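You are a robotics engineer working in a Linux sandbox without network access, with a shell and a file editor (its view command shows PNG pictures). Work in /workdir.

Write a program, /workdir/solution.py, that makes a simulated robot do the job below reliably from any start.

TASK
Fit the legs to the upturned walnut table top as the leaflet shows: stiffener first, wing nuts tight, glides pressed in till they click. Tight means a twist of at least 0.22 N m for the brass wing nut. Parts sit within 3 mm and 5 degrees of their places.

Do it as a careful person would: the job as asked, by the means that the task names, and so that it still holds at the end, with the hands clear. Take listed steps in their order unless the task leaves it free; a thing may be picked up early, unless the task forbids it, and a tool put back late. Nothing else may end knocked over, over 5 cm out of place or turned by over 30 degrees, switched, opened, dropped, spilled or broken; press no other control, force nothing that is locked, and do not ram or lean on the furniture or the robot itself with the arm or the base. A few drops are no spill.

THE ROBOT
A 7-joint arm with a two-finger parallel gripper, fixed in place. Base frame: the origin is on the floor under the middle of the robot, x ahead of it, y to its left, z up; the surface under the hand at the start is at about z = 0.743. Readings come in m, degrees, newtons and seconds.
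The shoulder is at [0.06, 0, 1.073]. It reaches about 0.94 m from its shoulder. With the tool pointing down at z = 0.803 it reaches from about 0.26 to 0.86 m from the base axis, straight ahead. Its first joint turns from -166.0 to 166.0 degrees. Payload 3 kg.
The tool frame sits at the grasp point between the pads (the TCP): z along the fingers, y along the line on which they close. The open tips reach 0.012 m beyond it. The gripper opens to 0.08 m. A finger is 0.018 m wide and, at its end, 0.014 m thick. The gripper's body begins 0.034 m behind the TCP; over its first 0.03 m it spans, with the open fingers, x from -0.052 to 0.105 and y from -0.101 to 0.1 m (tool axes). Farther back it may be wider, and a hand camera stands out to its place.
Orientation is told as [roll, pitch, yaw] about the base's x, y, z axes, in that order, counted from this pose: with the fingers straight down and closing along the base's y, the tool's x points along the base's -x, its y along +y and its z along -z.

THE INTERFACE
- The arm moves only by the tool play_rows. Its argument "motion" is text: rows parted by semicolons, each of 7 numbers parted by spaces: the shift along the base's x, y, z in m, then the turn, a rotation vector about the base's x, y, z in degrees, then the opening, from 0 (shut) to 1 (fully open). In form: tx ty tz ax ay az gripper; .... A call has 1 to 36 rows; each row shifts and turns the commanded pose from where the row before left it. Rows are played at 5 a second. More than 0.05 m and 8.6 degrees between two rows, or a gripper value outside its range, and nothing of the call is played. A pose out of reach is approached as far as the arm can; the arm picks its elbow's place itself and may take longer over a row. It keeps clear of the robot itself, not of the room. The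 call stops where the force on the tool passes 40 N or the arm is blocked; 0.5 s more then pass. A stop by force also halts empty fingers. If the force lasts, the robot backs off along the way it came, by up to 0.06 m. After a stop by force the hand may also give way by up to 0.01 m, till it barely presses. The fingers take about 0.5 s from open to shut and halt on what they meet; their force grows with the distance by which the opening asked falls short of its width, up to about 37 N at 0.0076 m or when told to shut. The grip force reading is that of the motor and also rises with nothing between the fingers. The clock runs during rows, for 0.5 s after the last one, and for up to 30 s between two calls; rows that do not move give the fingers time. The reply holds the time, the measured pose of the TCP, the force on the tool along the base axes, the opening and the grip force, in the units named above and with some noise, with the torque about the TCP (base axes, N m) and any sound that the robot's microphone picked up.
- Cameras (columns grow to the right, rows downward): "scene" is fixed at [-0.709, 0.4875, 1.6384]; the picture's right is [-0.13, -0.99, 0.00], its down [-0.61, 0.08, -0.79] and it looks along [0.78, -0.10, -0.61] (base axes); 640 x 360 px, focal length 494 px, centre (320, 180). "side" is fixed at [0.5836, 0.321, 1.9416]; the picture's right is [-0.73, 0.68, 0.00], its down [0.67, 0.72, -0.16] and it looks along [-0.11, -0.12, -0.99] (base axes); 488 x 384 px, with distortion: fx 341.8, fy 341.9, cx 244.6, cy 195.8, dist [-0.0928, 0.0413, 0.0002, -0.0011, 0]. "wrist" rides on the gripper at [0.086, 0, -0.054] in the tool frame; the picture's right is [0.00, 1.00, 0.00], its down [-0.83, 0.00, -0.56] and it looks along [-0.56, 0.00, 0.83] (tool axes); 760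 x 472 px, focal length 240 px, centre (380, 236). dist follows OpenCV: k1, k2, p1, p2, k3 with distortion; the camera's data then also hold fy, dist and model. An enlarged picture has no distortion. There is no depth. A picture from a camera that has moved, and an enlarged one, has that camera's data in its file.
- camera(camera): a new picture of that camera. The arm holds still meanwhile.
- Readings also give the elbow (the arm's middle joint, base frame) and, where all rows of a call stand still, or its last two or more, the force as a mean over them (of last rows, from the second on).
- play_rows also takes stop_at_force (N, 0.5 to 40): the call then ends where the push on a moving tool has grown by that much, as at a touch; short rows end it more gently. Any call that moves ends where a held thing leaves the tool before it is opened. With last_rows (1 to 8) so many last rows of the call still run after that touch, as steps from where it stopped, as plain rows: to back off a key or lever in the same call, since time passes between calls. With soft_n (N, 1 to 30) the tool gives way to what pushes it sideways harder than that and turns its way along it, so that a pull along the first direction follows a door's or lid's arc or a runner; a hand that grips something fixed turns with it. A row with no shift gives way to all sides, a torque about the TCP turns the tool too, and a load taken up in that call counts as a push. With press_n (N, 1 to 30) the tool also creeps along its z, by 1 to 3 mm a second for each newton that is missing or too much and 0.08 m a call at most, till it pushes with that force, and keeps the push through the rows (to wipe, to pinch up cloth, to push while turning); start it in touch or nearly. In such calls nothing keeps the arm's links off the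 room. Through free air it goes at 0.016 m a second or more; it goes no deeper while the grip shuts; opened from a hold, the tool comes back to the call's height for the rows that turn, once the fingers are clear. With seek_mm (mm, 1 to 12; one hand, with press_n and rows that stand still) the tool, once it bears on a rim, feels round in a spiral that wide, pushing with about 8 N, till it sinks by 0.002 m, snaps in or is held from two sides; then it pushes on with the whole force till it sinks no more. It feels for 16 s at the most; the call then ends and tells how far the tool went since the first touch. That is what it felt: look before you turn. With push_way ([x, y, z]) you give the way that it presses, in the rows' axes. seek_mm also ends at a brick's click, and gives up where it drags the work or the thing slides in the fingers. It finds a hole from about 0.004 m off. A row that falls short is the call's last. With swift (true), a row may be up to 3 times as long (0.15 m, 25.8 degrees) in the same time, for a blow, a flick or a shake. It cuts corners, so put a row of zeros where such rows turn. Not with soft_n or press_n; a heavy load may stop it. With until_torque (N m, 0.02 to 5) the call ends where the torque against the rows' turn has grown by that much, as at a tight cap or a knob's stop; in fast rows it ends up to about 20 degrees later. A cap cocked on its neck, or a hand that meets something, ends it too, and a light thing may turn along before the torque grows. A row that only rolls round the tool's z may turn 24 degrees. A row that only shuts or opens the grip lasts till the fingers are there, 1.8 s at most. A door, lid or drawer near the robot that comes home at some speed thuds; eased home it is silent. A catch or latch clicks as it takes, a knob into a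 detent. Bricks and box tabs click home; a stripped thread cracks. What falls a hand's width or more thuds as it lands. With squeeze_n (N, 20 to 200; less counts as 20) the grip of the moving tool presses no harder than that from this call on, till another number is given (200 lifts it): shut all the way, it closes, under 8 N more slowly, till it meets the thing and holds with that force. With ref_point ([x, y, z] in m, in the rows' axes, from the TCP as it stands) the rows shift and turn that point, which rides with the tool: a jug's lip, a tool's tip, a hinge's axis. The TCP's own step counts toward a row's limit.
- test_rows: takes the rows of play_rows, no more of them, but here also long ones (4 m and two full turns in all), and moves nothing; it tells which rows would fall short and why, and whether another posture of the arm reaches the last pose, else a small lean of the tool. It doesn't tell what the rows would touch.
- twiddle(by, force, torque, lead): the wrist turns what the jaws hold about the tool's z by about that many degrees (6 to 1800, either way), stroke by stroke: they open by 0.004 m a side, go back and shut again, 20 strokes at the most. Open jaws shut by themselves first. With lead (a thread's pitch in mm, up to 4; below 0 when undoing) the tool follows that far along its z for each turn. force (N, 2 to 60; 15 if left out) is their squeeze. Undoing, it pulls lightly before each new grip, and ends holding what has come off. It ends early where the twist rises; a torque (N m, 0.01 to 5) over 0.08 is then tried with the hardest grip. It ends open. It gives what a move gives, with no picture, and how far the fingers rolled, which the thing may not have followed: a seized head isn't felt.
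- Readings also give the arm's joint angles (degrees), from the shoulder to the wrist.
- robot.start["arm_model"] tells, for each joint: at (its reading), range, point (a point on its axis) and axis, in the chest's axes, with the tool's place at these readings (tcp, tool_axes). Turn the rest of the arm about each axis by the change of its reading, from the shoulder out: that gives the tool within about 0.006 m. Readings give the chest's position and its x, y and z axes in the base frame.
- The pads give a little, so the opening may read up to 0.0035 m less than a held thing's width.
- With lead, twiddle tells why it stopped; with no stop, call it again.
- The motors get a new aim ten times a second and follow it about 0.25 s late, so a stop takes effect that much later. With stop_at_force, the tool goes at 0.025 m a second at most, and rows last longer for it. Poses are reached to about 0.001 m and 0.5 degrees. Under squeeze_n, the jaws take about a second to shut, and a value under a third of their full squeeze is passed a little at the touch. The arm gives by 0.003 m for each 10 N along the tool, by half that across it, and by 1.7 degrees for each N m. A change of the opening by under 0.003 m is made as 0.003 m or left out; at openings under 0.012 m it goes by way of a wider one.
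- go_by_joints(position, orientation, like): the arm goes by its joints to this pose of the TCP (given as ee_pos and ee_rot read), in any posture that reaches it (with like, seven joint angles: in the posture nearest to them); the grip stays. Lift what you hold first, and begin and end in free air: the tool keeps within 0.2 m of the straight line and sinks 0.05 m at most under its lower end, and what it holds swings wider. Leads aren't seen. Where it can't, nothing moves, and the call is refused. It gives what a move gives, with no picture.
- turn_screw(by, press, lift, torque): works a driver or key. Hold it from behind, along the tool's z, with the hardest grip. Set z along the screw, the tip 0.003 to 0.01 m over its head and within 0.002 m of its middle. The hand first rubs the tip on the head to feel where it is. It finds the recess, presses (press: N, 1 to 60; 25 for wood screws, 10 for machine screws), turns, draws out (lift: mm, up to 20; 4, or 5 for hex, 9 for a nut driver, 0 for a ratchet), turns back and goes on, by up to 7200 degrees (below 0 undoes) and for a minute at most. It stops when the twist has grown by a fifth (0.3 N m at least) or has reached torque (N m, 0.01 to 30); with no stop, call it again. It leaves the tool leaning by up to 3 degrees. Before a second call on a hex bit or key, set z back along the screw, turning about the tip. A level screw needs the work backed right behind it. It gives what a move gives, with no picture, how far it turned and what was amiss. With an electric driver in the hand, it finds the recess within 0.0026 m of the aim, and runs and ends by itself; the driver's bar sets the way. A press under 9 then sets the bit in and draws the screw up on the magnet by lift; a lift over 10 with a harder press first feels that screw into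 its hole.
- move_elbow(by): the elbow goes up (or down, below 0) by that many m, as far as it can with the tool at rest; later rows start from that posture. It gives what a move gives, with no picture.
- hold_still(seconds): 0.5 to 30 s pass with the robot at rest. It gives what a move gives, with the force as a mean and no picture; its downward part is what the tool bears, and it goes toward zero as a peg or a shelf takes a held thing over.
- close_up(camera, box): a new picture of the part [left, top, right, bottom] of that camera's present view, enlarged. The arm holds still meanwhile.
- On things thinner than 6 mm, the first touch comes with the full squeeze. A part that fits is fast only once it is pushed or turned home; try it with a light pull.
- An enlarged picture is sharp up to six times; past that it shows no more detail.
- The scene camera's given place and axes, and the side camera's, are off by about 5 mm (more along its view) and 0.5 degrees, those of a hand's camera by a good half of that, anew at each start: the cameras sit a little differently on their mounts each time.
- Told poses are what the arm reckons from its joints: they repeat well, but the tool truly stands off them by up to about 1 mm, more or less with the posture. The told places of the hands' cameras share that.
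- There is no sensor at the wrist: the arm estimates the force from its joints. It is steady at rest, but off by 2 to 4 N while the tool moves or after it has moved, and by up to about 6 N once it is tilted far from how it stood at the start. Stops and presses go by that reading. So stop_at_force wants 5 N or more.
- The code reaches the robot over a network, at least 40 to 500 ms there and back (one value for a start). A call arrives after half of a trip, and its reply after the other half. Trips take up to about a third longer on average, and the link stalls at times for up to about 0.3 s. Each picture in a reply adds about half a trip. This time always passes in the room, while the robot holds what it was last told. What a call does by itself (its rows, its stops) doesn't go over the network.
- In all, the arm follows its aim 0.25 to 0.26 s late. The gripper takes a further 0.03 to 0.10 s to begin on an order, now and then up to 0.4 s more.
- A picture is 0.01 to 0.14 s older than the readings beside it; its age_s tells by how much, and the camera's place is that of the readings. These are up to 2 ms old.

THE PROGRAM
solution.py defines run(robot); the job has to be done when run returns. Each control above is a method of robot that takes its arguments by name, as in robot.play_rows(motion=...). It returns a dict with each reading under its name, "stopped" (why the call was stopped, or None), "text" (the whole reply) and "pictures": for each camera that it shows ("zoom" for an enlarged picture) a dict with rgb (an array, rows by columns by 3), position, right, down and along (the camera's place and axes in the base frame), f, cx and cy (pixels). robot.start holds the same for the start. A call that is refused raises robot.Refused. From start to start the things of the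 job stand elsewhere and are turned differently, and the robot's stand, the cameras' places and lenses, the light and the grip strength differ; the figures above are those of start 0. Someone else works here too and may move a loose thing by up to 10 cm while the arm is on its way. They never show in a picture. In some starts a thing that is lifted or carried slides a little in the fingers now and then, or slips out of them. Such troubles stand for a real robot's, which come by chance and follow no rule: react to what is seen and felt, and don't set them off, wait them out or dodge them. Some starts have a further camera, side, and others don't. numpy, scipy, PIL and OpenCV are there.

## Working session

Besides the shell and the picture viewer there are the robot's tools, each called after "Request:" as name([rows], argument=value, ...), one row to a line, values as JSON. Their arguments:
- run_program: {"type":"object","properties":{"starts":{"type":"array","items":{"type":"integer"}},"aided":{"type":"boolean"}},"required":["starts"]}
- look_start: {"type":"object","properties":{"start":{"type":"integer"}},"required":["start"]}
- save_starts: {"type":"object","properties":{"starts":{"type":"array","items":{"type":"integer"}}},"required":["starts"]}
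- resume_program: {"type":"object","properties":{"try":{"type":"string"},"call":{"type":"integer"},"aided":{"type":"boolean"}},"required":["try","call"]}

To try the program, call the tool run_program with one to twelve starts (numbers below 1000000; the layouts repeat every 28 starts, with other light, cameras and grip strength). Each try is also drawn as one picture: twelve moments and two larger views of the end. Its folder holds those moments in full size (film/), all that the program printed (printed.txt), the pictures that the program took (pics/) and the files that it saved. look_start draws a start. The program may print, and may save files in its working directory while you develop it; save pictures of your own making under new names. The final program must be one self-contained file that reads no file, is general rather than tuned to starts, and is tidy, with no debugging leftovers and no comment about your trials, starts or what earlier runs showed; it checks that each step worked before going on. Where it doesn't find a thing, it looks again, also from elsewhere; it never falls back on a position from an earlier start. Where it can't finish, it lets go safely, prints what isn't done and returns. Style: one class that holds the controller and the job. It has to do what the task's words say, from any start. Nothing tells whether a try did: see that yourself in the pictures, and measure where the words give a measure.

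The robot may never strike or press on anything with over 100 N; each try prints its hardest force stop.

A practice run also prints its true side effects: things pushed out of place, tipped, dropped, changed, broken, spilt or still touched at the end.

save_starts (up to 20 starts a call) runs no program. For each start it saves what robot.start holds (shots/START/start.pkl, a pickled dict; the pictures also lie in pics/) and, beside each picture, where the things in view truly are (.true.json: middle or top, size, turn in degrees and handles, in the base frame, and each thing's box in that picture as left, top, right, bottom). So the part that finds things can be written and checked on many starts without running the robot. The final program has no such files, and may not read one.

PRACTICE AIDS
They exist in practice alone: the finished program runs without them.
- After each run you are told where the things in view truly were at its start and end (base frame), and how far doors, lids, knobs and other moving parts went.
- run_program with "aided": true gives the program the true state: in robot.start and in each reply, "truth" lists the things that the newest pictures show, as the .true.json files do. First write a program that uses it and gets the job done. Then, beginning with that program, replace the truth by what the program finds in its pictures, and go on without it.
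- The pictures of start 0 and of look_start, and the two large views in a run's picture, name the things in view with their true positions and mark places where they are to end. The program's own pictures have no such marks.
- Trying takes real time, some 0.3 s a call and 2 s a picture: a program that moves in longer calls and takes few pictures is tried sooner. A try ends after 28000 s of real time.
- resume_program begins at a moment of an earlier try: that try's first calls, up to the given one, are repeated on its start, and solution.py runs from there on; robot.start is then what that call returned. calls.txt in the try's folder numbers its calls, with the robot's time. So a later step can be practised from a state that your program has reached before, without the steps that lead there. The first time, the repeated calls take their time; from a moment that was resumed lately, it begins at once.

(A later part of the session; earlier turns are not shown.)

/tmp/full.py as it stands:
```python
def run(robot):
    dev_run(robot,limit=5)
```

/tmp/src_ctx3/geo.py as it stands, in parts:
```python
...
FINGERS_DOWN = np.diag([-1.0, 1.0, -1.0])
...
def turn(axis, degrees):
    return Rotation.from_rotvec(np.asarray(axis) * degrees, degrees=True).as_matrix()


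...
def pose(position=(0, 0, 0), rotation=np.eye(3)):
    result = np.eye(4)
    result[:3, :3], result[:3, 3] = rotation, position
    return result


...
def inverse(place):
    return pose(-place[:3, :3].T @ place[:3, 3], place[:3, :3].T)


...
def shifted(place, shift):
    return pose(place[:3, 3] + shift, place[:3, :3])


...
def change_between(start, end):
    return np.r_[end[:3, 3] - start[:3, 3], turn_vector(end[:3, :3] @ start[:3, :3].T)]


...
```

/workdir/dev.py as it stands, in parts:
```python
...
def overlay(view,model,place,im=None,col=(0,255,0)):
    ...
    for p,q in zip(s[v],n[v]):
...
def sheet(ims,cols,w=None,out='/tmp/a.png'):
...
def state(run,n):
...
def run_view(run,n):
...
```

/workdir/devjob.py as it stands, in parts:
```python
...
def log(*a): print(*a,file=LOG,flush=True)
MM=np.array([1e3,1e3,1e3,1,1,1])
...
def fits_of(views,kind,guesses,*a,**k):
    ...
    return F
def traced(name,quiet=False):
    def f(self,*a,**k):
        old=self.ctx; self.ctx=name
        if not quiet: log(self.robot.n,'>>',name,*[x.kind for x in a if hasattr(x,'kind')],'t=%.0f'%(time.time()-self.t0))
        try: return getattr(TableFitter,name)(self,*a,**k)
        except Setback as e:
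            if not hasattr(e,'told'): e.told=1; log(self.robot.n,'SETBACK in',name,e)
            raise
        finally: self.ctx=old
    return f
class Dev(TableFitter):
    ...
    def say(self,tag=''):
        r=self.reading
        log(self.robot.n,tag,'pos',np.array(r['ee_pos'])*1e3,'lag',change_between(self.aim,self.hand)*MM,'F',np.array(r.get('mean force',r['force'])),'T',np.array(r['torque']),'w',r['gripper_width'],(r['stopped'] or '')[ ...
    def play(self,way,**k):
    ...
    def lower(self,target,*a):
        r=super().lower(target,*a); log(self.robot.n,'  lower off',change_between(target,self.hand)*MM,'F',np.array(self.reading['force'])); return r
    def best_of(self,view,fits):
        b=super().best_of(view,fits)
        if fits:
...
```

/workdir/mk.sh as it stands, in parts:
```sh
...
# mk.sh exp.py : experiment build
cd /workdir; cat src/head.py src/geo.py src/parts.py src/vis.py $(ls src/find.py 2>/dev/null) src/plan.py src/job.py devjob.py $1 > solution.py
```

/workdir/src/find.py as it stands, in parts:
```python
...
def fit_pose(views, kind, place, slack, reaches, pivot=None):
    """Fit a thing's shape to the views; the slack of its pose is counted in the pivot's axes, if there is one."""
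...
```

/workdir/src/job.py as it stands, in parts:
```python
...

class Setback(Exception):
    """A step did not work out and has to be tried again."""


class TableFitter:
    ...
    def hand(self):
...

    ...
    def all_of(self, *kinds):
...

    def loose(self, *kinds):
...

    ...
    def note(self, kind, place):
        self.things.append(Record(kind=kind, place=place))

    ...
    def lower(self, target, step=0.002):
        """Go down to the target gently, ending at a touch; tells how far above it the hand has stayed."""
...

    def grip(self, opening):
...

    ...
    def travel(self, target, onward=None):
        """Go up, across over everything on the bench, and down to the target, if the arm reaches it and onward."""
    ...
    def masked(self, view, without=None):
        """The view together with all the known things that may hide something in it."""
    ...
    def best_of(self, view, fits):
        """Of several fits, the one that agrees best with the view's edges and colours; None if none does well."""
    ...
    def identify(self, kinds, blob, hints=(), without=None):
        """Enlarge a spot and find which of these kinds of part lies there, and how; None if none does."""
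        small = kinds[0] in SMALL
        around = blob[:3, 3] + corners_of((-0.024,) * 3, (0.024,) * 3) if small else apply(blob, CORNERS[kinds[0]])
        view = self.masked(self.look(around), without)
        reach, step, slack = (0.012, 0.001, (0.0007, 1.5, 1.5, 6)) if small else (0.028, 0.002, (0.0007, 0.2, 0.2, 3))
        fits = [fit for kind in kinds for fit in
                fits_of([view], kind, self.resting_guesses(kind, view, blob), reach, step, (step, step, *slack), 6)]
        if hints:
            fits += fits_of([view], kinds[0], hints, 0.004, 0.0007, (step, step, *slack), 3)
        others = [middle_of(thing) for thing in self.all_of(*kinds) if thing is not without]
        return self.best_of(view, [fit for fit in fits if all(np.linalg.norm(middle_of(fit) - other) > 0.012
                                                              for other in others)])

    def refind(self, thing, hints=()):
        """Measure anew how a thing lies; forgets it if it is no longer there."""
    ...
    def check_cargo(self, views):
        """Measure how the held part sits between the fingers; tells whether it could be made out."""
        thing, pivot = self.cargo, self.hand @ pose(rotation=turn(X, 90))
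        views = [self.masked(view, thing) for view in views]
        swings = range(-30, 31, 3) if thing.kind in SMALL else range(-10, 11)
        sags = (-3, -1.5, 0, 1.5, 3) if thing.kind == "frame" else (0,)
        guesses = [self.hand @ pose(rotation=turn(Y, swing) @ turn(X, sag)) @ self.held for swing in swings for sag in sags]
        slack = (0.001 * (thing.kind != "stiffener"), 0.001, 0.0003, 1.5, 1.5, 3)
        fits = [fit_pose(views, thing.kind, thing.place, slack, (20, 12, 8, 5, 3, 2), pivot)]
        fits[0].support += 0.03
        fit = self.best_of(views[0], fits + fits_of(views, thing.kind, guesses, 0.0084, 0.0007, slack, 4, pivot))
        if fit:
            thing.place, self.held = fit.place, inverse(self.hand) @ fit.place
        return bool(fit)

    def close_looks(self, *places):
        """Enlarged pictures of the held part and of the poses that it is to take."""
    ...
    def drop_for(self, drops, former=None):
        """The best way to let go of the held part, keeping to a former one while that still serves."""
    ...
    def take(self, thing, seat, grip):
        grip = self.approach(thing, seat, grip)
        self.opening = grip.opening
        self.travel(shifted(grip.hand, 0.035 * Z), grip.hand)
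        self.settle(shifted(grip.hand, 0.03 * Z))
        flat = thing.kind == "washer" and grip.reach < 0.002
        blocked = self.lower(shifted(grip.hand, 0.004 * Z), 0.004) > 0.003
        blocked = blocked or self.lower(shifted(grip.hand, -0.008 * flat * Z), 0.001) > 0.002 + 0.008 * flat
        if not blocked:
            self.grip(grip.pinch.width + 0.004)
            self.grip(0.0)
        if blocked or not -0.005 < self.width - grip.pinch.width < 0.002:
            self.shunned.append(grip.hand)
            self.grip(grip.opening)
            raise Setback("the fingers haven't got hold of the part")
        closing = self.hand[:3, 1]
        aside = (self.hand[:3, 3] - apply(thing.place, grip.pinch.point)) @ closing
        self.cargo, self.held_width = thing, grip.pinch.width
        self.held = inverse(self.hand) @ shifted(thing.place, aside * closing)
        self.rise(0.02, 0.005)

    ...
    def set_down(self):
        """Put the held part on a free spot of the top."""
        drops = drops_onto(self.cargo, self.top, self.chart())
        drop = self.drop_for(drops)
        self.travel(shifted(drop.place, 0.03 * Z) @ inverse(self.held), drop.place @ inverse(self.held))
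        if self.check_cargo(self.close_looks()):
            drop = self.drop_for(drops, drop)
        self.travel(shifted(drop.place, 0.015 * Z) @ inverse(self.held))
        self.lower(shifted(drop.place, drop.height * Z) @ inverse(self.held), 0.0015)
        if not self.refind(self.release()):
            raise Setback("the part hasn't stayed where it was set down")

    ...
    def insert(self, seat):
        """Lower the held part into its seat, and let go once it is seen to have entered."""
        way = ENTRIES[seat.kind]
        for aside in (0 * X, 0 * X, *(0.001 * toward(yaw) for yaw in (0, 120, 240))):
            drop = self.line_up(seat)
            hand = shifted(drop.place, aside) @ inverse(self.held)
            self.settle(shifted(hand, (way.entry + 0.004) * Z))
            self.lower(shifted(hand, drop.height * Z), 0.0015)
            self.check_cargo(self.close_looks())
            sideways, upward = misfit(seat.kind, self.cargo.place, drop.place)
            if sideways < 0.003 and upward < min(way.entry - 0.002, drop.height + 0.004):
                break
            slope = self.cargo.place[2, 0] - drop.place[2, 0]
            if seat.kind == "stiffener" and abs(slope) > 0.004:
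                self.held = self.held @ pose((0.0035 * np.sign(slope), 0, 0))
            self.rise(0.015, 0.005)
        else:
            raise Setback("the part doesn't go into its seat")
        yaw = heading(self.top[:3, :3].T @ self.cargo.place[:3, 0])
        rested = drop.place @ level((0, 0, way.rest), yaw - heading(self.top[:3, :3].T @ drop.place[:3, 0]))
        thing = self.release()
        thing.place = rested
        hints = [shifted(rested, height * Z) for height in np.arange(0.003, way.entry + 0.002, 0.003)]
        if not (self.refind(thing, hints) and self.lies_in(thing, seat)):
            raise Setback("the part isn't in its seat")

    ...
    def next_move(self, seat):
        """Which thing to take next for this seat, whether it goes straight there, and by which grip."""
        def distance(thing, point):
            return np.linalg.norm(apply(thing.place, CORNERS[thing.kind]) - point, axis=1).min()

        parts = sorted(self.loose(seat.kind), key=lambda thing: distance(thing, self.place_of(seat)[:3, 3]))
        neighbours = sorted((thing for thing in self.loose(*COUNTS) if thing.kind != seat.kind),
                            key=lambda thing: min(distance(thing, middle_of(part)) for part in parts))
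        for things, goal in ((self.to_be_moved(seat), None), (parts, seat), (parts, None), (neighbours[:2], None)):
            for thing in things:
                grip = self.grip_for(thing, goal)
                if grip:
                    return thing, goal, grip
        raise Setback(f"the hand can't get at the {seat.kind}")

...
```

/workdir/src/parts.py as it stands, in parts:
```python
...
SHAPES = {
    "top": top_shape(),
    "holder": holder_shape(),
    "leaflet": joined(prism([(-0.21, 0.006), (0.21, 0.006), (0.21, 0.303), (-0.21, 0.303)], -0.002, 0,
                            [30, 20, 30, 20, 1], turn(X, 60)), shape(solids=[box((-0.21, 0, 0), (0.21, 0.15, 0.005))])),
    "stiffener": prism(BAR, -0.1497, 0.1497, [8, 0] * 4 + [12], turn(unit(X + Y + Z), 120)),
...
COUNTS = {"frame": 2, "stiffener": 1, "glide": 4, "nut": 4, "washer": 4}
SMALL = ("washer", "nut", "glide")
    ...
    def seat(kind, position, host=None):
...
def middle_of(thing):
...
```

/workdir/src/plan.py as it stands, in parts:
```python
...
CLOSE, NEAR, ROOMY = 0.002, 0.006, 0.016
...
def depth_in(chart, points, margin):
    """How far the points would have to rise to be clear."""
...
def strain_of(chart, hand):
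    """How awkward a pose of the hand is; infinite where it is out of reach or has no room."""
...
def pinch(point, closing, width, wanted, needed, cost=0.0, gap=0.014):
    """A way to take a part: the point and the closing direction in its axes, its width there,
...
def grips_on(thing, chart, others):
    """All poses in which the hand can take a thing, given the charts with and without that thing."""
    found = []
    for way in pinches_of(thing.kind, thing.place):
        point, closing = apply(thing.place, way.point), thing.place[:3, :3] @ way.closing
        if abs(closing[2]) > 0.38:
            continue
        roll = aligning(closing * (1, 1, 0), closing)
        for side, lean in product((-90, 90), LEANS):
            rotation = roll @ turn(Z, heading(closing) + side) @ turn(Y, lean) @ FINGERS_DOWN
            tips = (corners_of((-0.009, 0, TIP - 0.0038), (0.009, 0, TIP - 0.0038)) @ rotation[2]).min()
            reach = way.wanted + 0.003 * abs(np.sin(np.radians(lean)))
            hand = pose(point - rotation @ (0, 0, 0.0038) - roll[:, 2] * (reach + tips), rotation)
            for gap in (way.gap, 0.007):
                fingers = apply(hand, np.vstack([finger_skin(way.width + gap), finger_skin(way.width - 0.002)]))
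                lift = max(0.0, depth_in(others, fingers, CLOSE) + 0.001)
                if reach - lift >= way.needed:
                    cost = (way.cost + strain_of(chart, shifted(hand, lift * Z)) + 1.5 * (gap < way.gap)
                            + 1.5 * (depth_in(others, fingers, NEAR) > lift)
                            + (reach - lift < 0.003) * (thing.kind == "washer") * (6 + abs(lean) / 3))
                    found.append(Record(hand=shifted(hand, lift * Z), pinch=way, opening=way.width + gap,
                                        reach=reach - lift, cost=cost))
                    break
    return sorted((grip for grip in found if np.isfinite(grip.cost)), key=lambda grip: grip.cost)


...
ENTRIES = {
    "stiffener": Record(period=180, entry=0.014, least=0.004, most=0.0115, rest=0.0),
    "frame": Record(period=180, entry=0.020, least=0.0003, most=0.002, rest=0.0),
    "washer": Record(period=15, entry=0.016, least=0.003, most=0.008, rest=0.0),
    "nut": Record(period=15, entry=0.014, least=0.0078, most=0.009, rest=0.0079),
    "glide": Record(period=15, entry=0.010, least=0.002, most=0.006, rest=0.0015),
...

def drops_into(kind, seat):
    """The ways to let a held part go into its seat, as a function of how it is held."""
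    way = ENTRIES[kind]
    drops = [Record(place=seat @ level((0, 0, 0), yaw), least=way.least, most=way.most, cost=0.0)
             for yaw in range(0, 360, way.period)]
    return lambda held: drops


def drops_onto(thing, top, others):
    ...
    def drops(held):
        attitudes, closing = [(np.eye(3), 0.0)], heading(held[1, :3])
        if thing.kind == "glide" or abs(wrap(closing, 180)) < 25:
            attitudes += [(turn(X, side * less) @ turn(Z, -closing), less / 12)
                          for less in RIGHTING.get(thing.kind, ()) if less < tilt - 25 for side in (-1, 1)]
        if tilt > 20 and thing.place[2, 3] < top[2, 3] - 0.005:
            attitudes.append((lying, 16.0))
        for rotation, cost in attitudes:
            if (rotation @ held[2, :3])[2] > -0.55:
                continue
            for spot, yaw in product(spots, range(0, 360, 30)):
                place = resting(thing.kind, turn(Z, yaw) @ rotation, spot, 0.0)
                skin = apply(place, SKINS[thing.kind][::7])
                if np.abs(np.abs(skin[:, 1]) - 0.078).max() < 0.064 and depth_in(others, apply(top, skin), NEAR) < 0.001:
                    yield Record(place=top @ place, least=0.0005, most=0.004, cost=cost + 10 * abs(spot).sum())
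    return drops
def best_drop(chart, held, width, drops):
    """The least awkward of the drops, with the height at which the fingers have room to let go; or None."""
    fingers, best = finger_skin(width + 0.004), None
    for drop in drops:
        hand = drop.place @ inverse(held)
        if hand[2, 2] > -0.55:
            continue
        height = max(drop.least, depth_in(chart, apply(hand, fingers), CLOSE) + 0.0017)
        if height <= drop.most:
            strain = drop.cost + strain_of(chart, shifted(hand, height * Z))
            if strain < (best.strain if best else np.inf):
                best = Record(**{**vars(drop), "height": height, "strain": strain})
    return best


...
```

View /tmp/a.png

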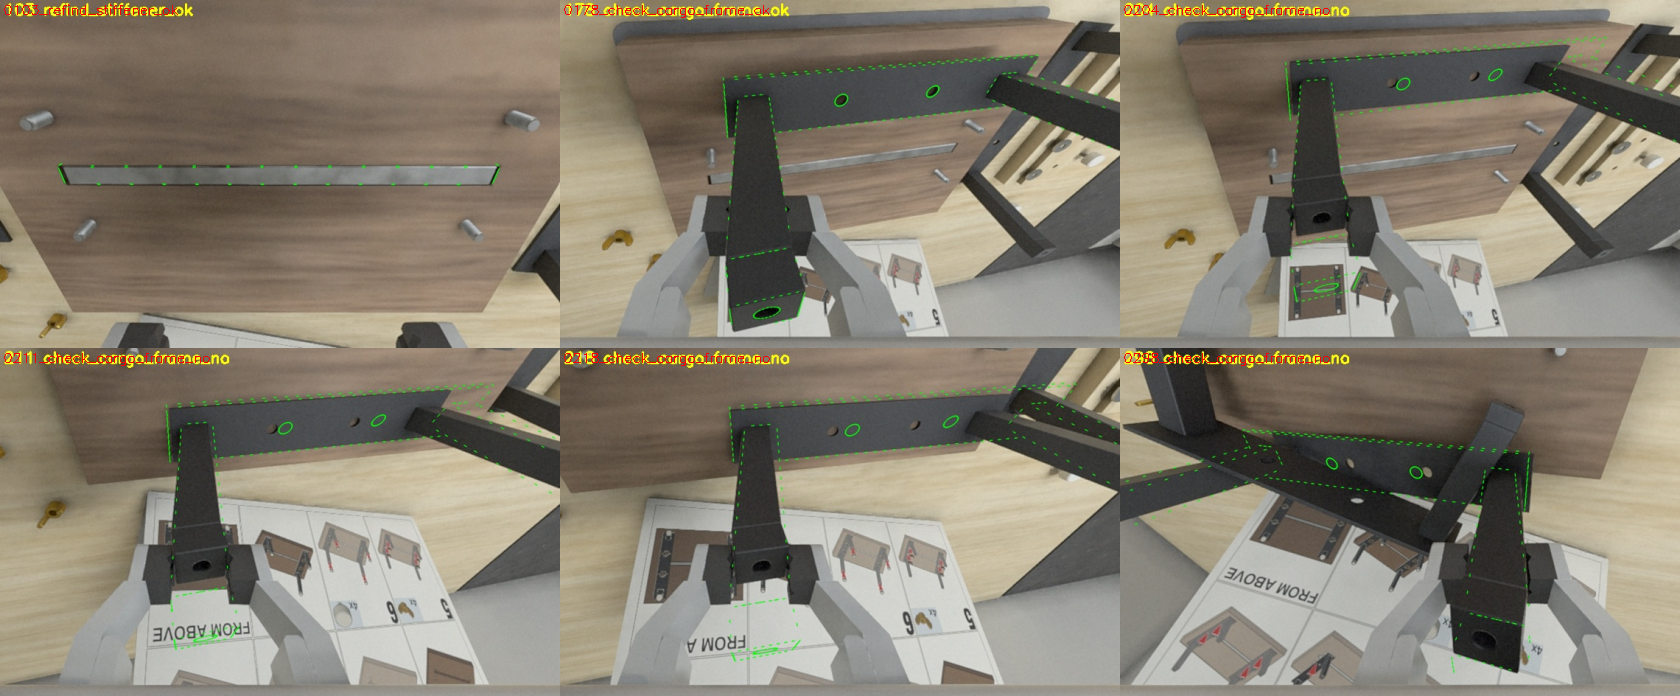

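```bash
cd /workdir; cat >> dev.py <<'E'
def load_job():
    exec(open('/workdir/src/job.py').read(),globals())
def offline(run,n):
    """a TableFitter in the state of picture n"""
    load_job(); c=TableFitter.__new__(TableFitter); c.__dict__.update(vars(state(run,n)))
    v=run_view(run,n); c.things=v.things; c.held=v.held
    r=Rotation.from_matrix(v.hand[:3,:3]@FINGERS_DOWN.T).as_euler('xyz',degrees=True)
    c.reading=dict(ee_pos=v.hand[:3,3],ee_rot=r,gripper_width=0.02); return c,v
E
python - <<'E'
s=open('/workdir/src/job.py').read()
old=s[s.index("        swings = range(-30, 31, 3) if"):s.index("        if fit:\n            thing.place, self.held")]
new='''        slack = (0.001 * (thing.kind != "stiffener"), 0.001, 0.0003, 1.5, 1.5, 3)
        fits = [fit_pose(views, thing.kind, thing.place, slack, (20, 12, 8, 5, 3, 2), pivot)]
        fits[0].support += 0.03
        if fits[0].support < 0.88:
            guesses = [self.hand @ pose(slide * Z, turn(Y, swing) @ turn(X, sag)) @ self.held
                       for slide, swing, sag in product(*SLIPS[thing.kind])]
            fits += fits_of(views, thing.kind, guesses, 0.0084, 0.0007, slack, 6, pivot)
        fit = self.best_of(views[0], fits)
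'''
s=s.replace(old,new)
s=s.replace('''

class Setback''','''
# How a part may have slid (m), swung and sagged (degrees) between the fingers.
SLIPS = {**{kind: ((0,), range(-45, 46, 3), (0,)) for kind in SMALL}, "stiffener": ((0,), range(-20, 21), (0,)),
         "frame": ((0, 0.014, 0.028), range(-10, 11, 2), range(-8, 9, 2))}


class Setback''')
open('/workdir/src/job.py','w').write(s)
E
cat > /tmp/t1.py <<'E'
exec(open('/workdir/dev.py').read())
ims=[]
for n in (204,211,218,298):
    c,v=offline('025_start2',n); V=[run_view('025_start2',k) for k in (n-2,n-1,n)]
    c.cargo=min(c.all_of('frame'),key=lambda t:np.linalg.norm(t.place[:3,3]-(v.hand@v.held)[:3,3]))
    h=c.held.copy(); t=time.time(); ok=c.check_cargo(V)
    print(n,ok,change_between(h,c.held),time.time()-t,fit_pose([c.masked(x,c.cargo) for x in V],'frame',c.cargo.place,(1e-4,)*3+(0,0,0),(2,)).support)
    ims.append(overlay(V[0],SHAPES['frame'],inverse(V[0].camera)@c.cargo.place))
sheet(ims,2,600)
E
python /tmp/t1.py
```

```text
204 True [ 0.001 -0.     0.031 -0.101  0.08   0.127] 4.058209419250488 0.878229558467865
211 True [ 0.003 -0.001  0.031  0.075  0.212 -0.131] 4.192331552505493 0.8486022353172302
218 True [ 0.001  0.     0.03  -0.293 -0.18   0.205] 4.1561524868011475 0.8723807334899902
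298 False [0. 0. 0. 0. 0. 0.] 3.916085720062256 0.14390237629413605
```

View /tmp/a.png

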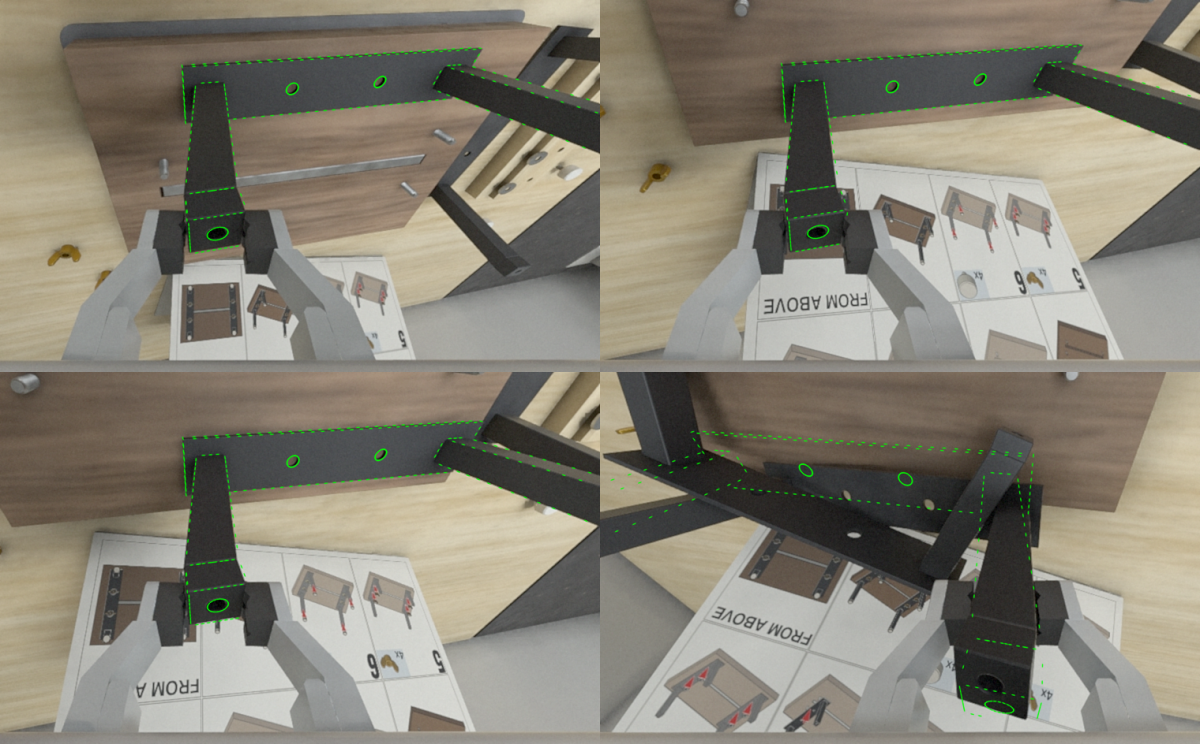

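```bash
cd /workdir; python - <<'E'
s=open('src/job.py').read()
s=s.replace("(0.028, 0.002, (0.0007, 0.2, 0.2, 3))","(0.028, 0.002, (0.0003, 0.2, 0.2, 3))")
s=s.replace('''        if self.check_cargo(self.close_looks()):
            drop = self.drop_for(drops, drop)
        self.travel(shifted(drop.place, 0.015 * Z) @ inverse(self.held))
''','''        if self.check_cargo(self.close_looks()):
            drop = self.drop_for(drops, drop)
            self.travel(shifted(drop.place, (drop.height + 0.012) * Z) @ inverse(self.held))
''')
s=s.replace("self.travel(shifted(drop.place, 0.03 * Z) @ inverse(self.held), drop.place @ inverse(self.held))","self.travel(shifted(drop.place, 0.035 * Z) @ inverse(self.held), drop.place @ inverse(self.held))")
s=s.replace("upward < min(way.entry - 0.002, drop.height + 0.004)","upward < drop.height + 0.004")
s=s.replace('''        hints = [shifted(rested, height * Z) for height in np.arange(0.003, way.entry + 0.002, 0.003)]
        if not (self.refind(thing, hints) and''','''        if not (self.refind(thing, stuck_poses(seat.kind, rested)) and''')
s=s.replace("self.things.append(Record(kind=kind, place=place))","self.things.append(Record(kind=kind, place=place, handled=False))")
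s=s.replace("        self.cargo, self.held_width = thing, grip.pinch.width\n","        self.cargo, self.held_width, thing.handled = thing, grip.pinch.width, True\n")
old=s[s.index("        neighbours = sorted("):s.index("        for things, goal in ((")]
s=s.replace(old,'''        gaps = [(min(distance(thing, middle_of(part)) for part in parts), thing)
                for thing in self.loose(*COUNTS) if thing.kind != seat.kind and not thing.handled]
        neighbours = [thing for gap, thing in sorted(gaps, key=lambda entry: entry[0]) if gap < 0.1]
''').replace("(neighbours[:2], None)","(neighbours, None)")
open('src/job.py','w').write(s)
s=open('src/plan.py').read()
s=s.replace('''def drops_into(''','''def stuck_poses(kind, seat):
    """How a part may lie that hasn't gone all the way into its seat."""
    if kind == "stiffener":
        return [seat @ pose((side * 0.005, 0, 0.007), turn(Y, -side * 2.7)) for side in (-1, 1)]
    return [shifted(seat, height * Z) for height in np.arange(0.003, ENTRIES[kind].entry + 0.002, 0.003)]


def drops_into(''')
s=s.replace('least=0.003, most=0.008, rest=0.0)','least=0.003, most=0.011, rest=0.0)')
s=s.replace("least=0.0005, most=0.004, cost","least=0.0005, most=0.014, cost")
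s=s.replace("strain = drop.cost + strain_of(chart, shifted(hand, height * Z))","strain = drop.cost + strain_of(chart, shifted(hand, height * Z)) + 150 * (height - drop.least)")
s=s.replace("+ 1.5 * (depth_in(others, fingers, NEAR) > lift)\n","+ 1.5 * (depth_in(others, fingers, NEAR) > lift) + 300 * lift\n")
open('src/plan.py','w').write(s)
s=open('devjob.py').read()
s=s.replace("def traced(name","""_misfit=misfit
def misfit(kind,place,seat):
    r=_misfit(kind,place,seat)
    if ME.ctx in('insert','press'): log(ME.robot.n,'  misfit %.1f up %.1f'%(r[0]*1e3,r[1]*1e3))
    return r
def traced(name""")
s=s.replace("r=super().lower(target,*a); log(self.robot.n,'  lower off',change_between(target,self.hand)*MM,'F',np.array(self.reading['force'])); return r","r=super().lower(target,*a)\n        if abs(r)>0.001: log(self.robot.n,'  lower off',change_between(target,self.hand)*MM,'F',np.array(self.reading['force']))\n        return r")
s=s.replace("'pos',np.array(r['ee_pos'])*1e3,'lag',change_between(self.aim,self.hand)*MM,'F',np.array(r.get('mean force',r['force'])),'T',np.array(r['torque']),'w',r['gripper_width'],(r['stopped'] or '')[:260]","'pos',np.array(r['ee_pos'])*1e3,'F',np.array(r.get('mean force',r['force'])),'Tz',r['torque'][2],'w',r['gripper_width'],(r['stopped'] or '')[:90]")
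open('devjob.py','w').write(s)
E
cat > lg.sh <<'E'
#!/bin/bash
# lg.sh run [from] [to] : condensed log
awk -v a=${2:-0} -v b=${3:-99999} '($1+0>=a && $1+0<=b)' /workdir/runs/$1/log.txt | grep -v "^  \|^Trace\|^$\| scan \|>> take\|   host \|test every" | sed 's/ | 2nd.*//; s/shown/sh/; s/  */ /g' | cut -c1-${W:-150}
E
chmod +x lg.sh; ./mk.sh /tmp/full.py
```

```text
(no output)
```

Request:
run_program(starts=[3,6])

```text
start 3: the program ran to its end; ended at 1433 s after 895 calls; force stops 1, the hardest at 40 N; side effects: tb nut0 is still touched; picture: runs/026_start3/film.png
truly, at the start (base frame, m): steel stiffener middle [0.636, 0.063, 0.747], turned 47.0 degrees; steel leg frame middle [0.204, 0.487, 0.8], turned -46.0 degrees; steel leg frame middle [0.592, 0.127, 0.8], turned -43.0 degrees; wide washer middle [0.088, 0.477, 0.767], turned -45.0 degrees; wide washer middle [0.131, 0.52, 0.767], turned -45.0 degrees; wide washer middle [0.173, 0.562, 0.767], turned -45.0 degrees; wide washer middle [0.216, 0.604, 0.767], turned -45.0 degrees; brass wing nut middle [0.733, 0.081, 0.75], turned -71.0 degrees; white glide middle [0.386, 0.643, 0.75], turned -109.0 degrees; brass wing nut middle [0.579, -0.072, 0.75], turned 100.0 degrees; white glide middle [0.179, 0.262, 0.75], turned -158.0 degrees; brass wing nut middle [0.779, 0.022, 0.75], turned 157.0 degrees; white glide middle [0.101, 0.695, 0.75], turned 118.0 degrees; brass wing nut middle [0.806, 0.273, 0.75], turned -134.0 degrees; white glide middle [0.359, 0.728, 0.75], turned 171.0 degrees; fittings holder middle [0.132, 0.561, 0.753], turned -45.0 degrees
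truly, at the end (base frame, m): steel stiffener middle [0.397, 0.303, 0.764], turned 136.0 degrees; steel leg frame middle [0.291, 0.403, 0.831], turned -44.0 degrees; steel leg frame middle [0.502, 0.202, 0.831], turned -43.0 degrees; wide washer middle [0.474, 0.174, 0.776], turned -29.0 degrees; wide washer middle [0.265, 0.374, 0.776], turned -14.0 degrees; wide washer middle [0.32, 0.432, 0.776], turned -21.0 degrees; wide washer middle [0.53, 0.232, 0.776], turned -44.0 degrees; brass wing nut middle [0.476, 0.171, 0.815], turned -90.0 degrees; white glide middle [0.386, 0.643, 0.75], turned -109.0 degrees; brass wing nut middle [0.264, 0.375, 0.787], turned -48.0 degrees; white glide middle [0.471, 0.379, 0.781], turned -112.0 degrees; brass wing nut middle [0.779, 0.022, 0.75], turned 157.0 degrees; white glide middle [0.101, 0.695, 0.75], turned 118.0 degrees; brass wing nut middle [0.32, 0.433, 0.787], turned -155.0 degrees; white glide middle [0.359, 0.728, 0.75], turned 171.0 degrees; walnut table top middle [0.397, 0.303, 0.766], turned -44.0 degrees
Setback: the held part can't be made out
Setback: the wing nut can't be made out
Setback: the wing nut can't be made out
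Setback: the part doesn't go into its seat
Setback: the part doesn't go into its seat
Setback: the part doesn't go into its seat
t call last):
  File "solution.py", line 1710, in dev_run
    try: c.work()
         ~~~~~~^^
  File "solution.py", line 1581, in work
    ready = ready and self.persist(lambda: self.advance(seat), lambda: seat.done)
                      ~~~~~~~~~~~~^^^^^^^^^^^^^^^^^^^^^^^^^^^^^^^^^^^^^^^^^^^^^^^
  File "solution.py", line 1568, in persist
    self.recover()
    ~~~~~~~~~~~~^^
  File "solution.py", line 1698, in recover
    if self.setbacks>self.limit: raise SystemError('too many setbacks')
                                 ^^^^^^^^^^^^^^^^^^^^^^^^^^^^^^^^^^^^^^
SystemError: too many setbacks

calls 895 setbacks 6 1233s

start 6: the program ran to its end; ended at 382 s after 252 calls; force stops 0; side effects: none; picture: runs/026_start6/film.png
truly, at the start (base frame, m): steel stiffener middle [0.364, 0.218, 0.747], turned -45.0 degrees; steel leg frame middle [0.21, 0.576, 0.8], turned -42.0 degrees; steel leg frame middle [0.629, 0.22, 0.8], turned -46.0 degrees; wide washer middle [0.126, 0.599, 0.767], turned -45.0 degrees; wide washer middle [0.169, 0.642, 0.767], turned -45.0 degrees; wide washer middle [0.211, 0.684, 0.767], turned -45.0 degrees; wide washer middle [0.254, 0.726, 0.767], turned -45.0 degrees; brass wing nut middle [0.638, 0.07, 0.75], turned 82.0 degrees; white glide middle [0.122, 0.78, 0.75], turned 24.0 degrees; brass wing nut middle [0.696, 0.0, 0.75], turned -103.0 degrees; white glide middle [0.036, 0.719, 0.75], turned 155.0 degrees; brass wing nut middle [0.777, 0.357, 0.75], turned -103.0 degrees; white glide middle [0.35, 0.726, 0.75], turned -137.0 degrees; brass wing nut middle [0.763, 0.255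, 0.75], turned -136.0 degrees; white glide middle [0.29, 0.799, 0.75], turned -36.0 degrees; fittings holder middle [0.17, 0.683, 0.753], turned -45.0 degrees
truly, at the end (base frame, m): steel stiffener middle [0.438, 0.411, 0.764], turned -45.0 degrees; steel leg frame middle [0.21, 0.576, 0.8], turned -42.0 degrees; steel leg frame middle [0.629, 0.22, 0.8], turned -46.0 degrees; wide washer middle [0.126, 0.599, 0.767], turned -45.0 degrees; wide washer middle [0.169, 0.642, 0.767], turned -45.0 degrees; wide washer middle [0.211, 0.684, 0.767], turned -45.0 degrees; wide washer middle [0.254, 0.726, 0.767], turned -45.0 degrees; brass wing nut middle [0.638, 0.07, 0.75], turned 82.0 degrees; white glide middle [0.122, 0.78, 0.75], turned 24.0 degrees; brass wing nut middle [0.696, 0.0, 0.75], turned -103.0 degrees; white glide middle [0.036, 0.719, 0.75], turned 155.0 degrees; brass wing nut middle [0.777, 0.357, 0.75], turned -103.0 degrees; white glide middle [0.35, 0.726, 0.75], turned -137.0 degrees; brass wing nut middle [0.763, 0.255, 0.75], turned -136.0 degrees; white glide middle [0.29, 0.799, 0.75], turned -36.0 degrees; walnut table top middle [0.438, 0.41, 0.766], turned -45.0 degrees
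Setback: there is no room to let go of the part as it is held
Setback: there is no room to let go of the part as it is held
Setback: there is no room to let go of the part as it is held
Setback: there is no room to let go of the part as it is held
Setback: there is no room to let go of the part as it is held
Setback: the arm doesn't reach there
t call last):
  File "solution.py", line 1710, in dev_run
    try: c.work()
         ~~~~~~^^
  File "solution.py", line 1581, in work
    ready = ready and self.persist(lambda: self.advance(seat), lambda: seat.done)
                      ~~~~~~~~~~~~^^^^^^^^^^^^^^^^^^^^^^^^^^^^^^^^^^^^^^^^^^^^^^^
  File "solution.py", line 1568, in persist
    self.recover()
    ~~~~~~~~~~~~^^
  File "solution.py", line 1698, in recover
    if self.setbacks>self.limit: raise SystemError('too many setbacks')
                                 ^^^^^^^^^^^^^^^^^^^^^^^^^^^^^^^^^^^^^^
SystemError: too many setbacks

calls 252 setbacks 6 231s
```

```bash
cd /workdir; W=130 ./lg.sh 026_start3 240 560
```

```text
244 refind washer OK [ -0. -104.7 0.5] yaw 45 tilt 0.6 sup 0.97 sh 1.00 ovl 0.85
247 >> survey t=252
247 MOVE washer [ -0. -104.7 0.5] yaw 45 tilt 0.6 seat lean 0 cost 9.0 w 0.024 [0. 0. 0.] 0.7s
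253 refind washer OK [ -0.5 -104.8 0.5] yaw 45 tilt 0.5 sup 0.97 sh 1.00 ovl 0.83
258 STOP pos [328.2 230.5 783.2] F [-0.8 -0.6 1.3] Tz 0.09 w 0.0384 stopped in row 8: the force on the tool changed by as much as 
258 lower off [-0.27 0.26 7.91 0.01 -0.04 -0.17] F [-0.8 -0.6 1.3]
260 shut pos [328.1 230.5 783.1] F [-0.68 -0.36 1.21] Tz 0.04 w 0.0221 
261 >> insert washer t=264
264 check_cargo washer OK slip [ 0.09 -0.02 -0.2 0.15 0.25 0. ] sup 0.97 sh 0.34 ovl 0.85
267 check_cargo washer OK slip [ 0.16 0.01 -0.1 -0.11 0.07 -0. ] sup 1.03 sh 0.31 ovl 0.80
267 misfit 0.3 up 2.9
271 refind washer OK [145.3 -40.2 4.9] yaw 45 tilt 0.5 sup 0.99 sh 0.54 ovl 0.90
271 misfit 0.4 up 1.0
271 MOVE washer [-344.4 79.8 -4.7] yaw 45 tilt 0.1 seat lean 10 cost 3.3 w 0.024 [0. 0. 0.] 0.7s
277 refind washer OK [-344.5 80.4 -4.6] yaw 45 tilt 0.3 sup 0.90 sh 1.00 ovl 0.76
284 shut pos [216.2 603.8 774.6] F [-1.44 0.66 0.68] Tz -0.09 w 0.0224 
285 >> insert washer t=289
288 check_cargo washer OK slip [ 0.2 0. -0.5 1. 0.4 -0.21] sup 0.97 sh 0.34 ovl 0.72
291 check_cargo washer OK slip [ 0.26 0.01 -0.19 0.14 0.26 -0.03] sup 0.92 sh 0.26 ovl 0.62
291 misfit 0.3 up 8.5
295 refind washer OK [145. 40.1 4.8] yaw 45 tilt 0.4 sup 0.93 sh 0.54 ovl 0.74
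295 misfit 0.1 up 0.9
295 MOVE nut [ 392.5 -141.6 -31.2] yaw 145 tilt 0.1 seat lean 0 cost 0.3 w 0.016 [0. 0. 0.01] 0.3s
301 refind nut OK [ 389.7 -140.6 -31.2] yaw 144 tilt 0.4 sup 0.94 sh 1.00 ovl 0.96
308 shut pos [579. -70.9 753.1] F [-1.24 0.49 2.5 ] Tz 0.0 w 0.015 
309 >> insert nut t=315
312 check_cargo nut OK slip [ 0.24 -0.02 -0.78 -0.39 0.1 -0.29] sup 0.96 sh 0.41 ovl 0.95
315 STOP pos [272.8 378.2 797.8] F [-2. -0.3 1. ] Tz 0.27 w 0.015 stopped in row 8: the force on the tool changed by as much as wa
316 check_cargo nut NO slip [ 0.68 0.07 -0.27 0.11 0.9 -0.08] sup 0.81 sh 0.16 ovl 0.95
316 misfit 0.3 up 8.4
320 refind nut OK [-144.8 -40.1 14.2] yaw 44 tilt 0.5 sup 0.91 sh 0.32 ovl 0.97
320 misfit 0.3 up 8.4
320 >> tighten nut t=333
327 nut [-145.3 -40.2 14.1] yaw 123 tilt 0.2 sup 0.82 T [-0.03 -0.04] w 0.0371
332 nut [-144.8 -40. 14. ] yaw -159 tilt 0.1 sup 0.76 T [ 0.04 -0.23] w 0.0146
337 nut [-145.1 -40. 13.6] yaw -82 tilt 0.2 sup 0.79 T [-0.04 -0.25] w 0.0364
342 nut [-144.8 -40.1 13.4] yaw 11 tilt 0.0 sup 0.78 T [-0.07 0. ] w 0.0143
347 nut [-144.4 -39.4 13.4] yaw 47 tilt 0.2 sup 0.76 T [-0.11 -0.18] w 0.0139
352 nut [-144.7 -39.5 12.9] yaw 124 tilt 0.2 sup 0.66 T [-0.01 -0.1 ] w 0.0371
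357 nut [-144.8 -39.5 12.6] yaw -156 tilt 0.3 sup 0.72 T [ 0.04 -0.15] w 0.0146
362 nut [-145.3 -39.7 12. ] yaw -79 tilt 0.1 sup 0.73 T [ 0. -0.12] w 0.0367
367 nut [-143.9 -39.3 11.8] yaw 10 tilt 0.4 sup 0.58 T [-0.03 -0.2 ] w 0.0139
372 nut [-144.3 -39.4 11.5] yaw 48 tilt 0.2 sup 0.74 T [ 0.05 -0.16] w 0.0139
377 nut [-144.6 -39.5 11.1] yaw 129 tilt 0.2 sup 0.67 T [-0.1 -0.2] w 0.0371
382 nut [-145.4 -39.9 10.6] yaw -156 tilt 0.1 sup 0.85 T [0.03 0. ] w 0.0146
387 nut [-145.2 -39.5 10.2] yaw -78 tilt 0.2 sup 0.73 T [ 0.03 -0.03] w 0.0371
392 nut [-145.4 -39.6 9.9] yaw 12 tilt 0.0 sup 0.77 T [-0.15 -0.17] w 0.0143
394 STOP pos [271.8 378.7 798. ] F [ 1.75 -1.59 2.99] Tz -0.11 w 0.0306 stopped in row 1: the force on the tool passed its limit a
397 nut [-145.1 -39.3 9.5] yaw 47 tilt 0.3 sup 0.78 T [-0.11 -0.03] w 0.0139
402 nut [-144.7 -39.5 9.2] yaw 127 tilt 0.2 sup 0.66 T [-0.06 -0.09] w 0.0371
407 nut [-143.8 -39.3 9.2] yaw -155 tilt 0.3 sup 0.55 T [ 0.1 -0.16] w 0.0146
412 nut [-143.8 -39. 8.8] yaw -87 tilt 0.2 sup 0.54 T [ 0.02 -0.12] w 0.0367
417 nut [-143.5 -38.9 8.5] yaw 22 tilt 0.3 sup 0.68 T [-0.07 -0.08] w 0.0146
422 nut [-143.8 -38.8 7.9] yaw 102 tilt 0.1 sup 0.50 T [-0.07 0.01] w 0.0364
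427 nut [-143.9 -38.9 7.7] yaw -157 tilt 0.1 sup 0.61 T [ 0.11 -0.03] w 0.0146
430 STOP pos [272.9 378.4 794.5] F [ 0.2 -1.7 -0.8] Tz 0.06 w 0.036 stopped in row 3: the torque grew by the amount asked; the com
432 nut [-144.6 -39.3 7.3] yaw 15 tilt 0.0 sup 0.69 T [0.07 0.06] w 0.036
435 STOP pos [272.9 378.1 794.4] F [ 0. -0.7 -0.2] Tz 0.25 w 0.0347 stopped in row 3: the torque grew by the amount asked; the com
439 nut [-144.6 -39.3 7.2] yaw -175 tilt 0.2 sup 0.68 T [0.1 0.25 0.44 0.63] w 0.0347
440 nut [-144.6 -39.5 7.2] yaw -175 tilt 0.2 sup 0.67 T [] w 0.0347
443 STOP pos [272.8 378.2 794.6] F [ 1.5 -1.4 1.3] Tz 0.2 w 0.0343 stopped in row 3: the torque grew by the amount asked; the comm
445 nut [-144.5 -39.5 7.2] yaw -0 tilt 0.1 sup 0.66 T [0.02 0.2 ] w 0.0343
448 STOP pos [272.8 378.2 794.6] F [-0.4 0.4 -0.8] Tz 0.18 w 0.0354 stopped in row 2: the torque grew by the amount asked; the com
450 nut [-144.5 -39.5 7.2] yaw -1 tilt 0.2 sup 0.69 T [0.08 0.18] w 0.0354
453 STOP pos [272.9 378. 794.4] F [ 0.6 -0.6 1.9] Tz 0.07 w 0.035 stopped in row 3: the torque grew by the amount asked; the comma
455 nut [-144.4 -39.2 7.2] yaw -3 tilt 0.2 sup 0.68 T [0.3 0.07] w 0.035
458 STOP pos [272.9 378.4 794.2] F [-0.2 0.2 0.2] Tz 0.15 w 0.0357 stopped in row 3: the torque grew by the amount asked; the comm
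460 nut [-144.6 -39.4 7.1] yaw -3 tilt 0.1 sup 0.71 T [-0.04 0.15] w 0.0357
463 STOP pos [272.9 378.1 794.2] F [ 0. -1.2 0.9] Tz -0.1 w 0.0357 stopped in row 3: the torque grew by the amount asked; the comm
465 nut [-144.3 -39.6 7.1] yaw -3 tilt 0.1 sup 0.69 T [ 0.07 -0.1 ] w 0.0357
468 STOP pos [272.9 378. 794.2] F [-0.2 0.1 1.9] Tz 0.1 w 0.0357 stopped in row 3: the torque grew by the amount asked; the comman
470 nut [-144.3 -39.6 7. ] yaw -3 tilt 0.2 sup 0.71 T [0.08 0.1 ] w 0.0357
473 STOP pos [272.9 378. 794.2] F [-1.1 0.5 0.6] Tz 0.23 w 0.0357 stopped in row 3: the torque grew by the amount asked; the comma
477 nut [-144.4 -39.4 7.1] yaw -4 tilt 0.1 sup 0.74 T [0.38 0.23 0.6 0.57] w 0.0364
478 MOVE nut [307. 262.9 -30.9] yaw 91 tilt 0.4 seat lean 10 cost 2.3 w 0.016 [0. 0. 0.01] 0.2s
484 refind nut OK [306.6 264.6 -30.5] yaw 92 tilt 0.3 sup 0.88 sh 1.00 ovl 0.96
491 shut pos [807. 274.2 754.7] F [-0.78 -1.12 1.94] Tz 0.05 w 0.0146 
492 >> insert nut t=639
495 check_cargo nut OK slip [ 0.1 0.03 -0.91 -0.3 -0.56 1. ] sup 0.90 sh 0.77 ovl 0.94
498 STOP pos [329.4 435.7 799.2] F [-1.4 1.5 1.5] Tz -0.05 w 0.0143 stopped in row 8: the force on the tool changed by as much as 
499 check_cargo nut NO slip [ 0.13 0.04 0. 0.26 -0.35 0.06] sup 0.53 sh 0.41 ovl 0.80
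499 misfit 0.3 up 8.7
503 refind nut OK [-145. 41. 14.3] yaw 116 tilt 1.0 sup 0.94 sh 0.48 ovl 0.91
503 misfit 1.0 up 8.7
503 >> tighten nut t=656
509 nut [-145. 40.4 14.3] yaw -171 tilt 0.8 sup 0.76 T [-0.14 -0.08] w 0.0139
512 STOP pos [329.2 434.9 802.1] F [-2.6 1.2 -0.4] Tz -0.17 w 0.0139 stopped in row 4: the torque grew by the amount asked; the co
514 nut [-144.9 40.7 14.4] yaw -30 tilt 0.2 sup 0.73 T [-0.42 -0.17] w 0.0139
519 nut [-144.9 40.3 13.8] yaw 27 tilt 0.2 sup 0.79 T [-0.12 -0.11] w 0.0146
522 STOP pos [329. 435. 800.5] F [-1.9 -0.5 -0.3] Tz -0.25 w 0.0139 stopped in row 9: the torque grew by the amount asked; the com
524 nut [-144.8 40.4 13.6] yaw 119 tilt 0.1 sup 0.70 T [-0.26 -0.25] w 0.0139
529 nut [-145. 40.3 13.3] yaw -169 tilt 0.1 sup 0.78 T [0.05 0.05] w 0.0139
532 STOP pos [328.7 435.1 799.9] F [-1.2 -1. 0.1] Tz -0.04 w 0.0139 stopped in row 17: the torque grew by the amount asked; the co
534 nut [-145.6 39.9 13.1] yaw -128 tilt 0.2 sup 0.74 T [-0.19 -0.04] w 0.0139
539 nut [-145.9 39.2 12.6] yaw -74 tilt 0.3 sup 0.68 T [-0.14 -0.11] w 0.0371
544 nut [-146. 39.1 12.3] yaw 18 tilt 0.2 sup 0.63 T [-0.08 -0.03] w 0.0143
547 STOP pos [328.3 435.6 799.2] F [-2.1 0.5 0.1] Tz -0.09 w 0.0139 stopped in row 7: the torque grew by the amount asked; the com
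549 nut [-144.8 38.4 12.1] yaw 135 tilt 0.3 sup 0.60 T [-0.25 -0.09] w 0.0139
554 nut [-146.4 39.2 11.7] yaw -171 tilt 0.2 sup 0.67 T [-0.2 -0.02] w 0.0139
559 nut [-146.8 38.6 11.4] yaw -129 tilt 0.5 sup 0.66 T [-0.14 0.04] w 0.0139
```

```bash
cd /workdir; W=150 ./lg.sh 026_start6 50 | head -50; grep -n "test" runs/026_start6/log.txt | cut -c1-500
```

```text
57 MOVE stiffener [ 83.5 -188.9 -31. ] yaw -0 tilt 0.0 seat lean 0 cost 1.2 w 0.014 [0. 0. 0.01] 0.5s
63 refind stiffener OK [ 83.3 -188.8 -30.9] yaw -0 tilt 0.0 sup 0.85 sh 1.00 ovl 0.73
70 shut pos [364.5 217.2 757.6] F [-0.48 -1.23 1.97] Tz 0.18 w 0.0138 
71 >> insert stiffener t=79
75 check_cargo stiffener OK slip [ 0.46 0.33 -1.91 -0.37 1.43 -0.1 ] sup 0.80 sh 0.28 ovl 0.85
75 SETBACK in line_up there is no room to let go of the part as it is held
75 >> recover t=83
75 >> set_down t=83
79 check_cargo stiffener NO slip [-0.16 0.09 0.04 -0.19 -0.55 0.08] sup 0.89 sh 0.19 ovl 0.90
80 lower off [ 0.05 0.13 1.35 -0.17 -0.04 -0.09] F [-0.4 -0.1 -0.5]
86 refind stiffener OK [ -0.6 -104.3 0.2] yaw -0 tilt 0.0 sup 0.88 sh 1.00 ovl 0.68
89 >> survey t=95
89 MOVE stiffener [ -0.6 -104.3 0.2] yaw -0 tilt 0.0 seat lean 0 cost 1.1 w 0.014 [0. 0. 0.01] 0.4s
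95 refind stiffener OK [ -0.2 -104.2 0.1] yaw -0 tilt 0.0 sup 0.87 sh 1.00 ovl 0.70
102 shut pos [365.1 336.1 788.1] F [-0.22 -1.15 -0.1 ] Tz 0.11 w 0.0138 
103 >> insert stiffener t=105
107 check_cargo stiffener OK slip [ 0.48 0.33 -1.66 -0.37 1.51 -0.19] sup 0.80 sh 0.29 ovl 0.86
107 SETBACK in line_up there is no room to let go of the part as it is held
107 >> recover t=109
107 >> set_down t=109
111 check_cargo stiffener OK slip [ 0.27 -0.06 -0.94 -0.08 0.76 -0.09] sup 0.79 sh 0.26 ovl 0.90
114 STOP pos [364.8 335.3 788.3] F [-1.7 0.3 -2.7] Tz 0.11 w 0.0138 stopped in row 10: the force on the tool changed by as much as was asked; the comm
114 lower off [ 0.13 -0.34 2.41 -0.17 -0.24 -0.18] F [-1.7 0.3 -2.7]
120 refind stiffener OK [ -0.7 -104.3 0.1] yaw -0 tilt 0.0 sup 0.85 sh 1.00 ovl 0.69
123 >> survey t=123
123 MOVE stiffener [ -0.7 -104.3 0.1] yaw -0 tilt 0.0 seat lean 0 cost 1.1 w 0.014 [0. 0. 0.01] 0.5s
129 refind stiffener OK [ -0.8 -104.6 0.1] yaw -0 tilt 0.0 sup 0.89 sh 1.00 ovl 0.69
136 shut pos [363.9 335.9 788. ] F [-1.09 -0.37 1.83] Tz 0.06 w 0.0138 
137 >> insert stiffener t=134
141 check_cargo stiffener OK slip [ 0.44 0.31 -1.6 -0.36 1.4 -0.22] sup 0.80 sh 0.28 ovl 0.88
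141 SETBACK in line_up there is no room to let go of the part as it is held
141 >> recover t=138
141 >> set_down t=138
145 check_cargo stiffener NO slip [-0.03 0.05 -0. -0.13 -0.12 0.02] sup 0.90 sh 0.23 ovl 0.90
146 lower off [ 0.11 0.5 1.53 -0.05 -0.23 0.17] F [-1.2 1.4 0. ]
152 refind stiffener OK [ 0.1 -104.4 0.2] yaw 0 tilt 0.0 sup 0.88 sh 1.00 ovl 0.69
155 >> survey t=151
155 MOVE stiffener [ 0.1 -104.4 0.2] yaw 0 tilt 0.0 seat lean 0 cost 1.1 w 0.014 [0. 0. 0.01] 0.7s
161 refind stiffener OK [ 0.1 -104.4 0.1] yaw 0 tilt 0.0 sup 0.86 sh 1.00 ovl 0.69
169 shut pos [365.1 336. 788.6] F [-0.14 0.34 1.28] Tz 0.13 w 0.0138 
170 >> insert stiffener t=162
174 check_cargo stiffener OK slip [ 0.47 0.32 -1.76 -0.41 1.44 -0.13] sup 0.81 sh 0.29 ovl 0.84
174 SETBACK in line_up there is no room to let go of the part as it is held
174 >> recover t=165
174 >> set_down t=165
178 check_cargo stiffener NO slip [-0.07 0.05 -0.09 -0.13 -0.25 0.03] sup 0.88 sh 0.24 ovl 0.90
179 lower off [ 0.7 -0.38 1.29 -0.26 0.06 0.08] F [-0.5 -0.7 -0.9]
185 refind stiffener OK [ 0.4 -104.4 0.1] yaw 0 tilt 0.0 sup 0.88 sh 1.00 ovl 0.69
188 >> survey t=177
188 MOVE stiffener [ 0.4 -104.4 0.1] yaw 0 tilt 0.0 seat lean 0 cost 1.1 w 0.014 [0. 0. 0.01] 0.6s
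2:5 test every row is in reach
109:252 test would fall short: row 4, 5, 6, 7, 8 (row 4: joint 1 at its end (1 is at the shoulder); short by 0.006 m and 2.0 degrees; another posture of the arm reaches the last pose)
```

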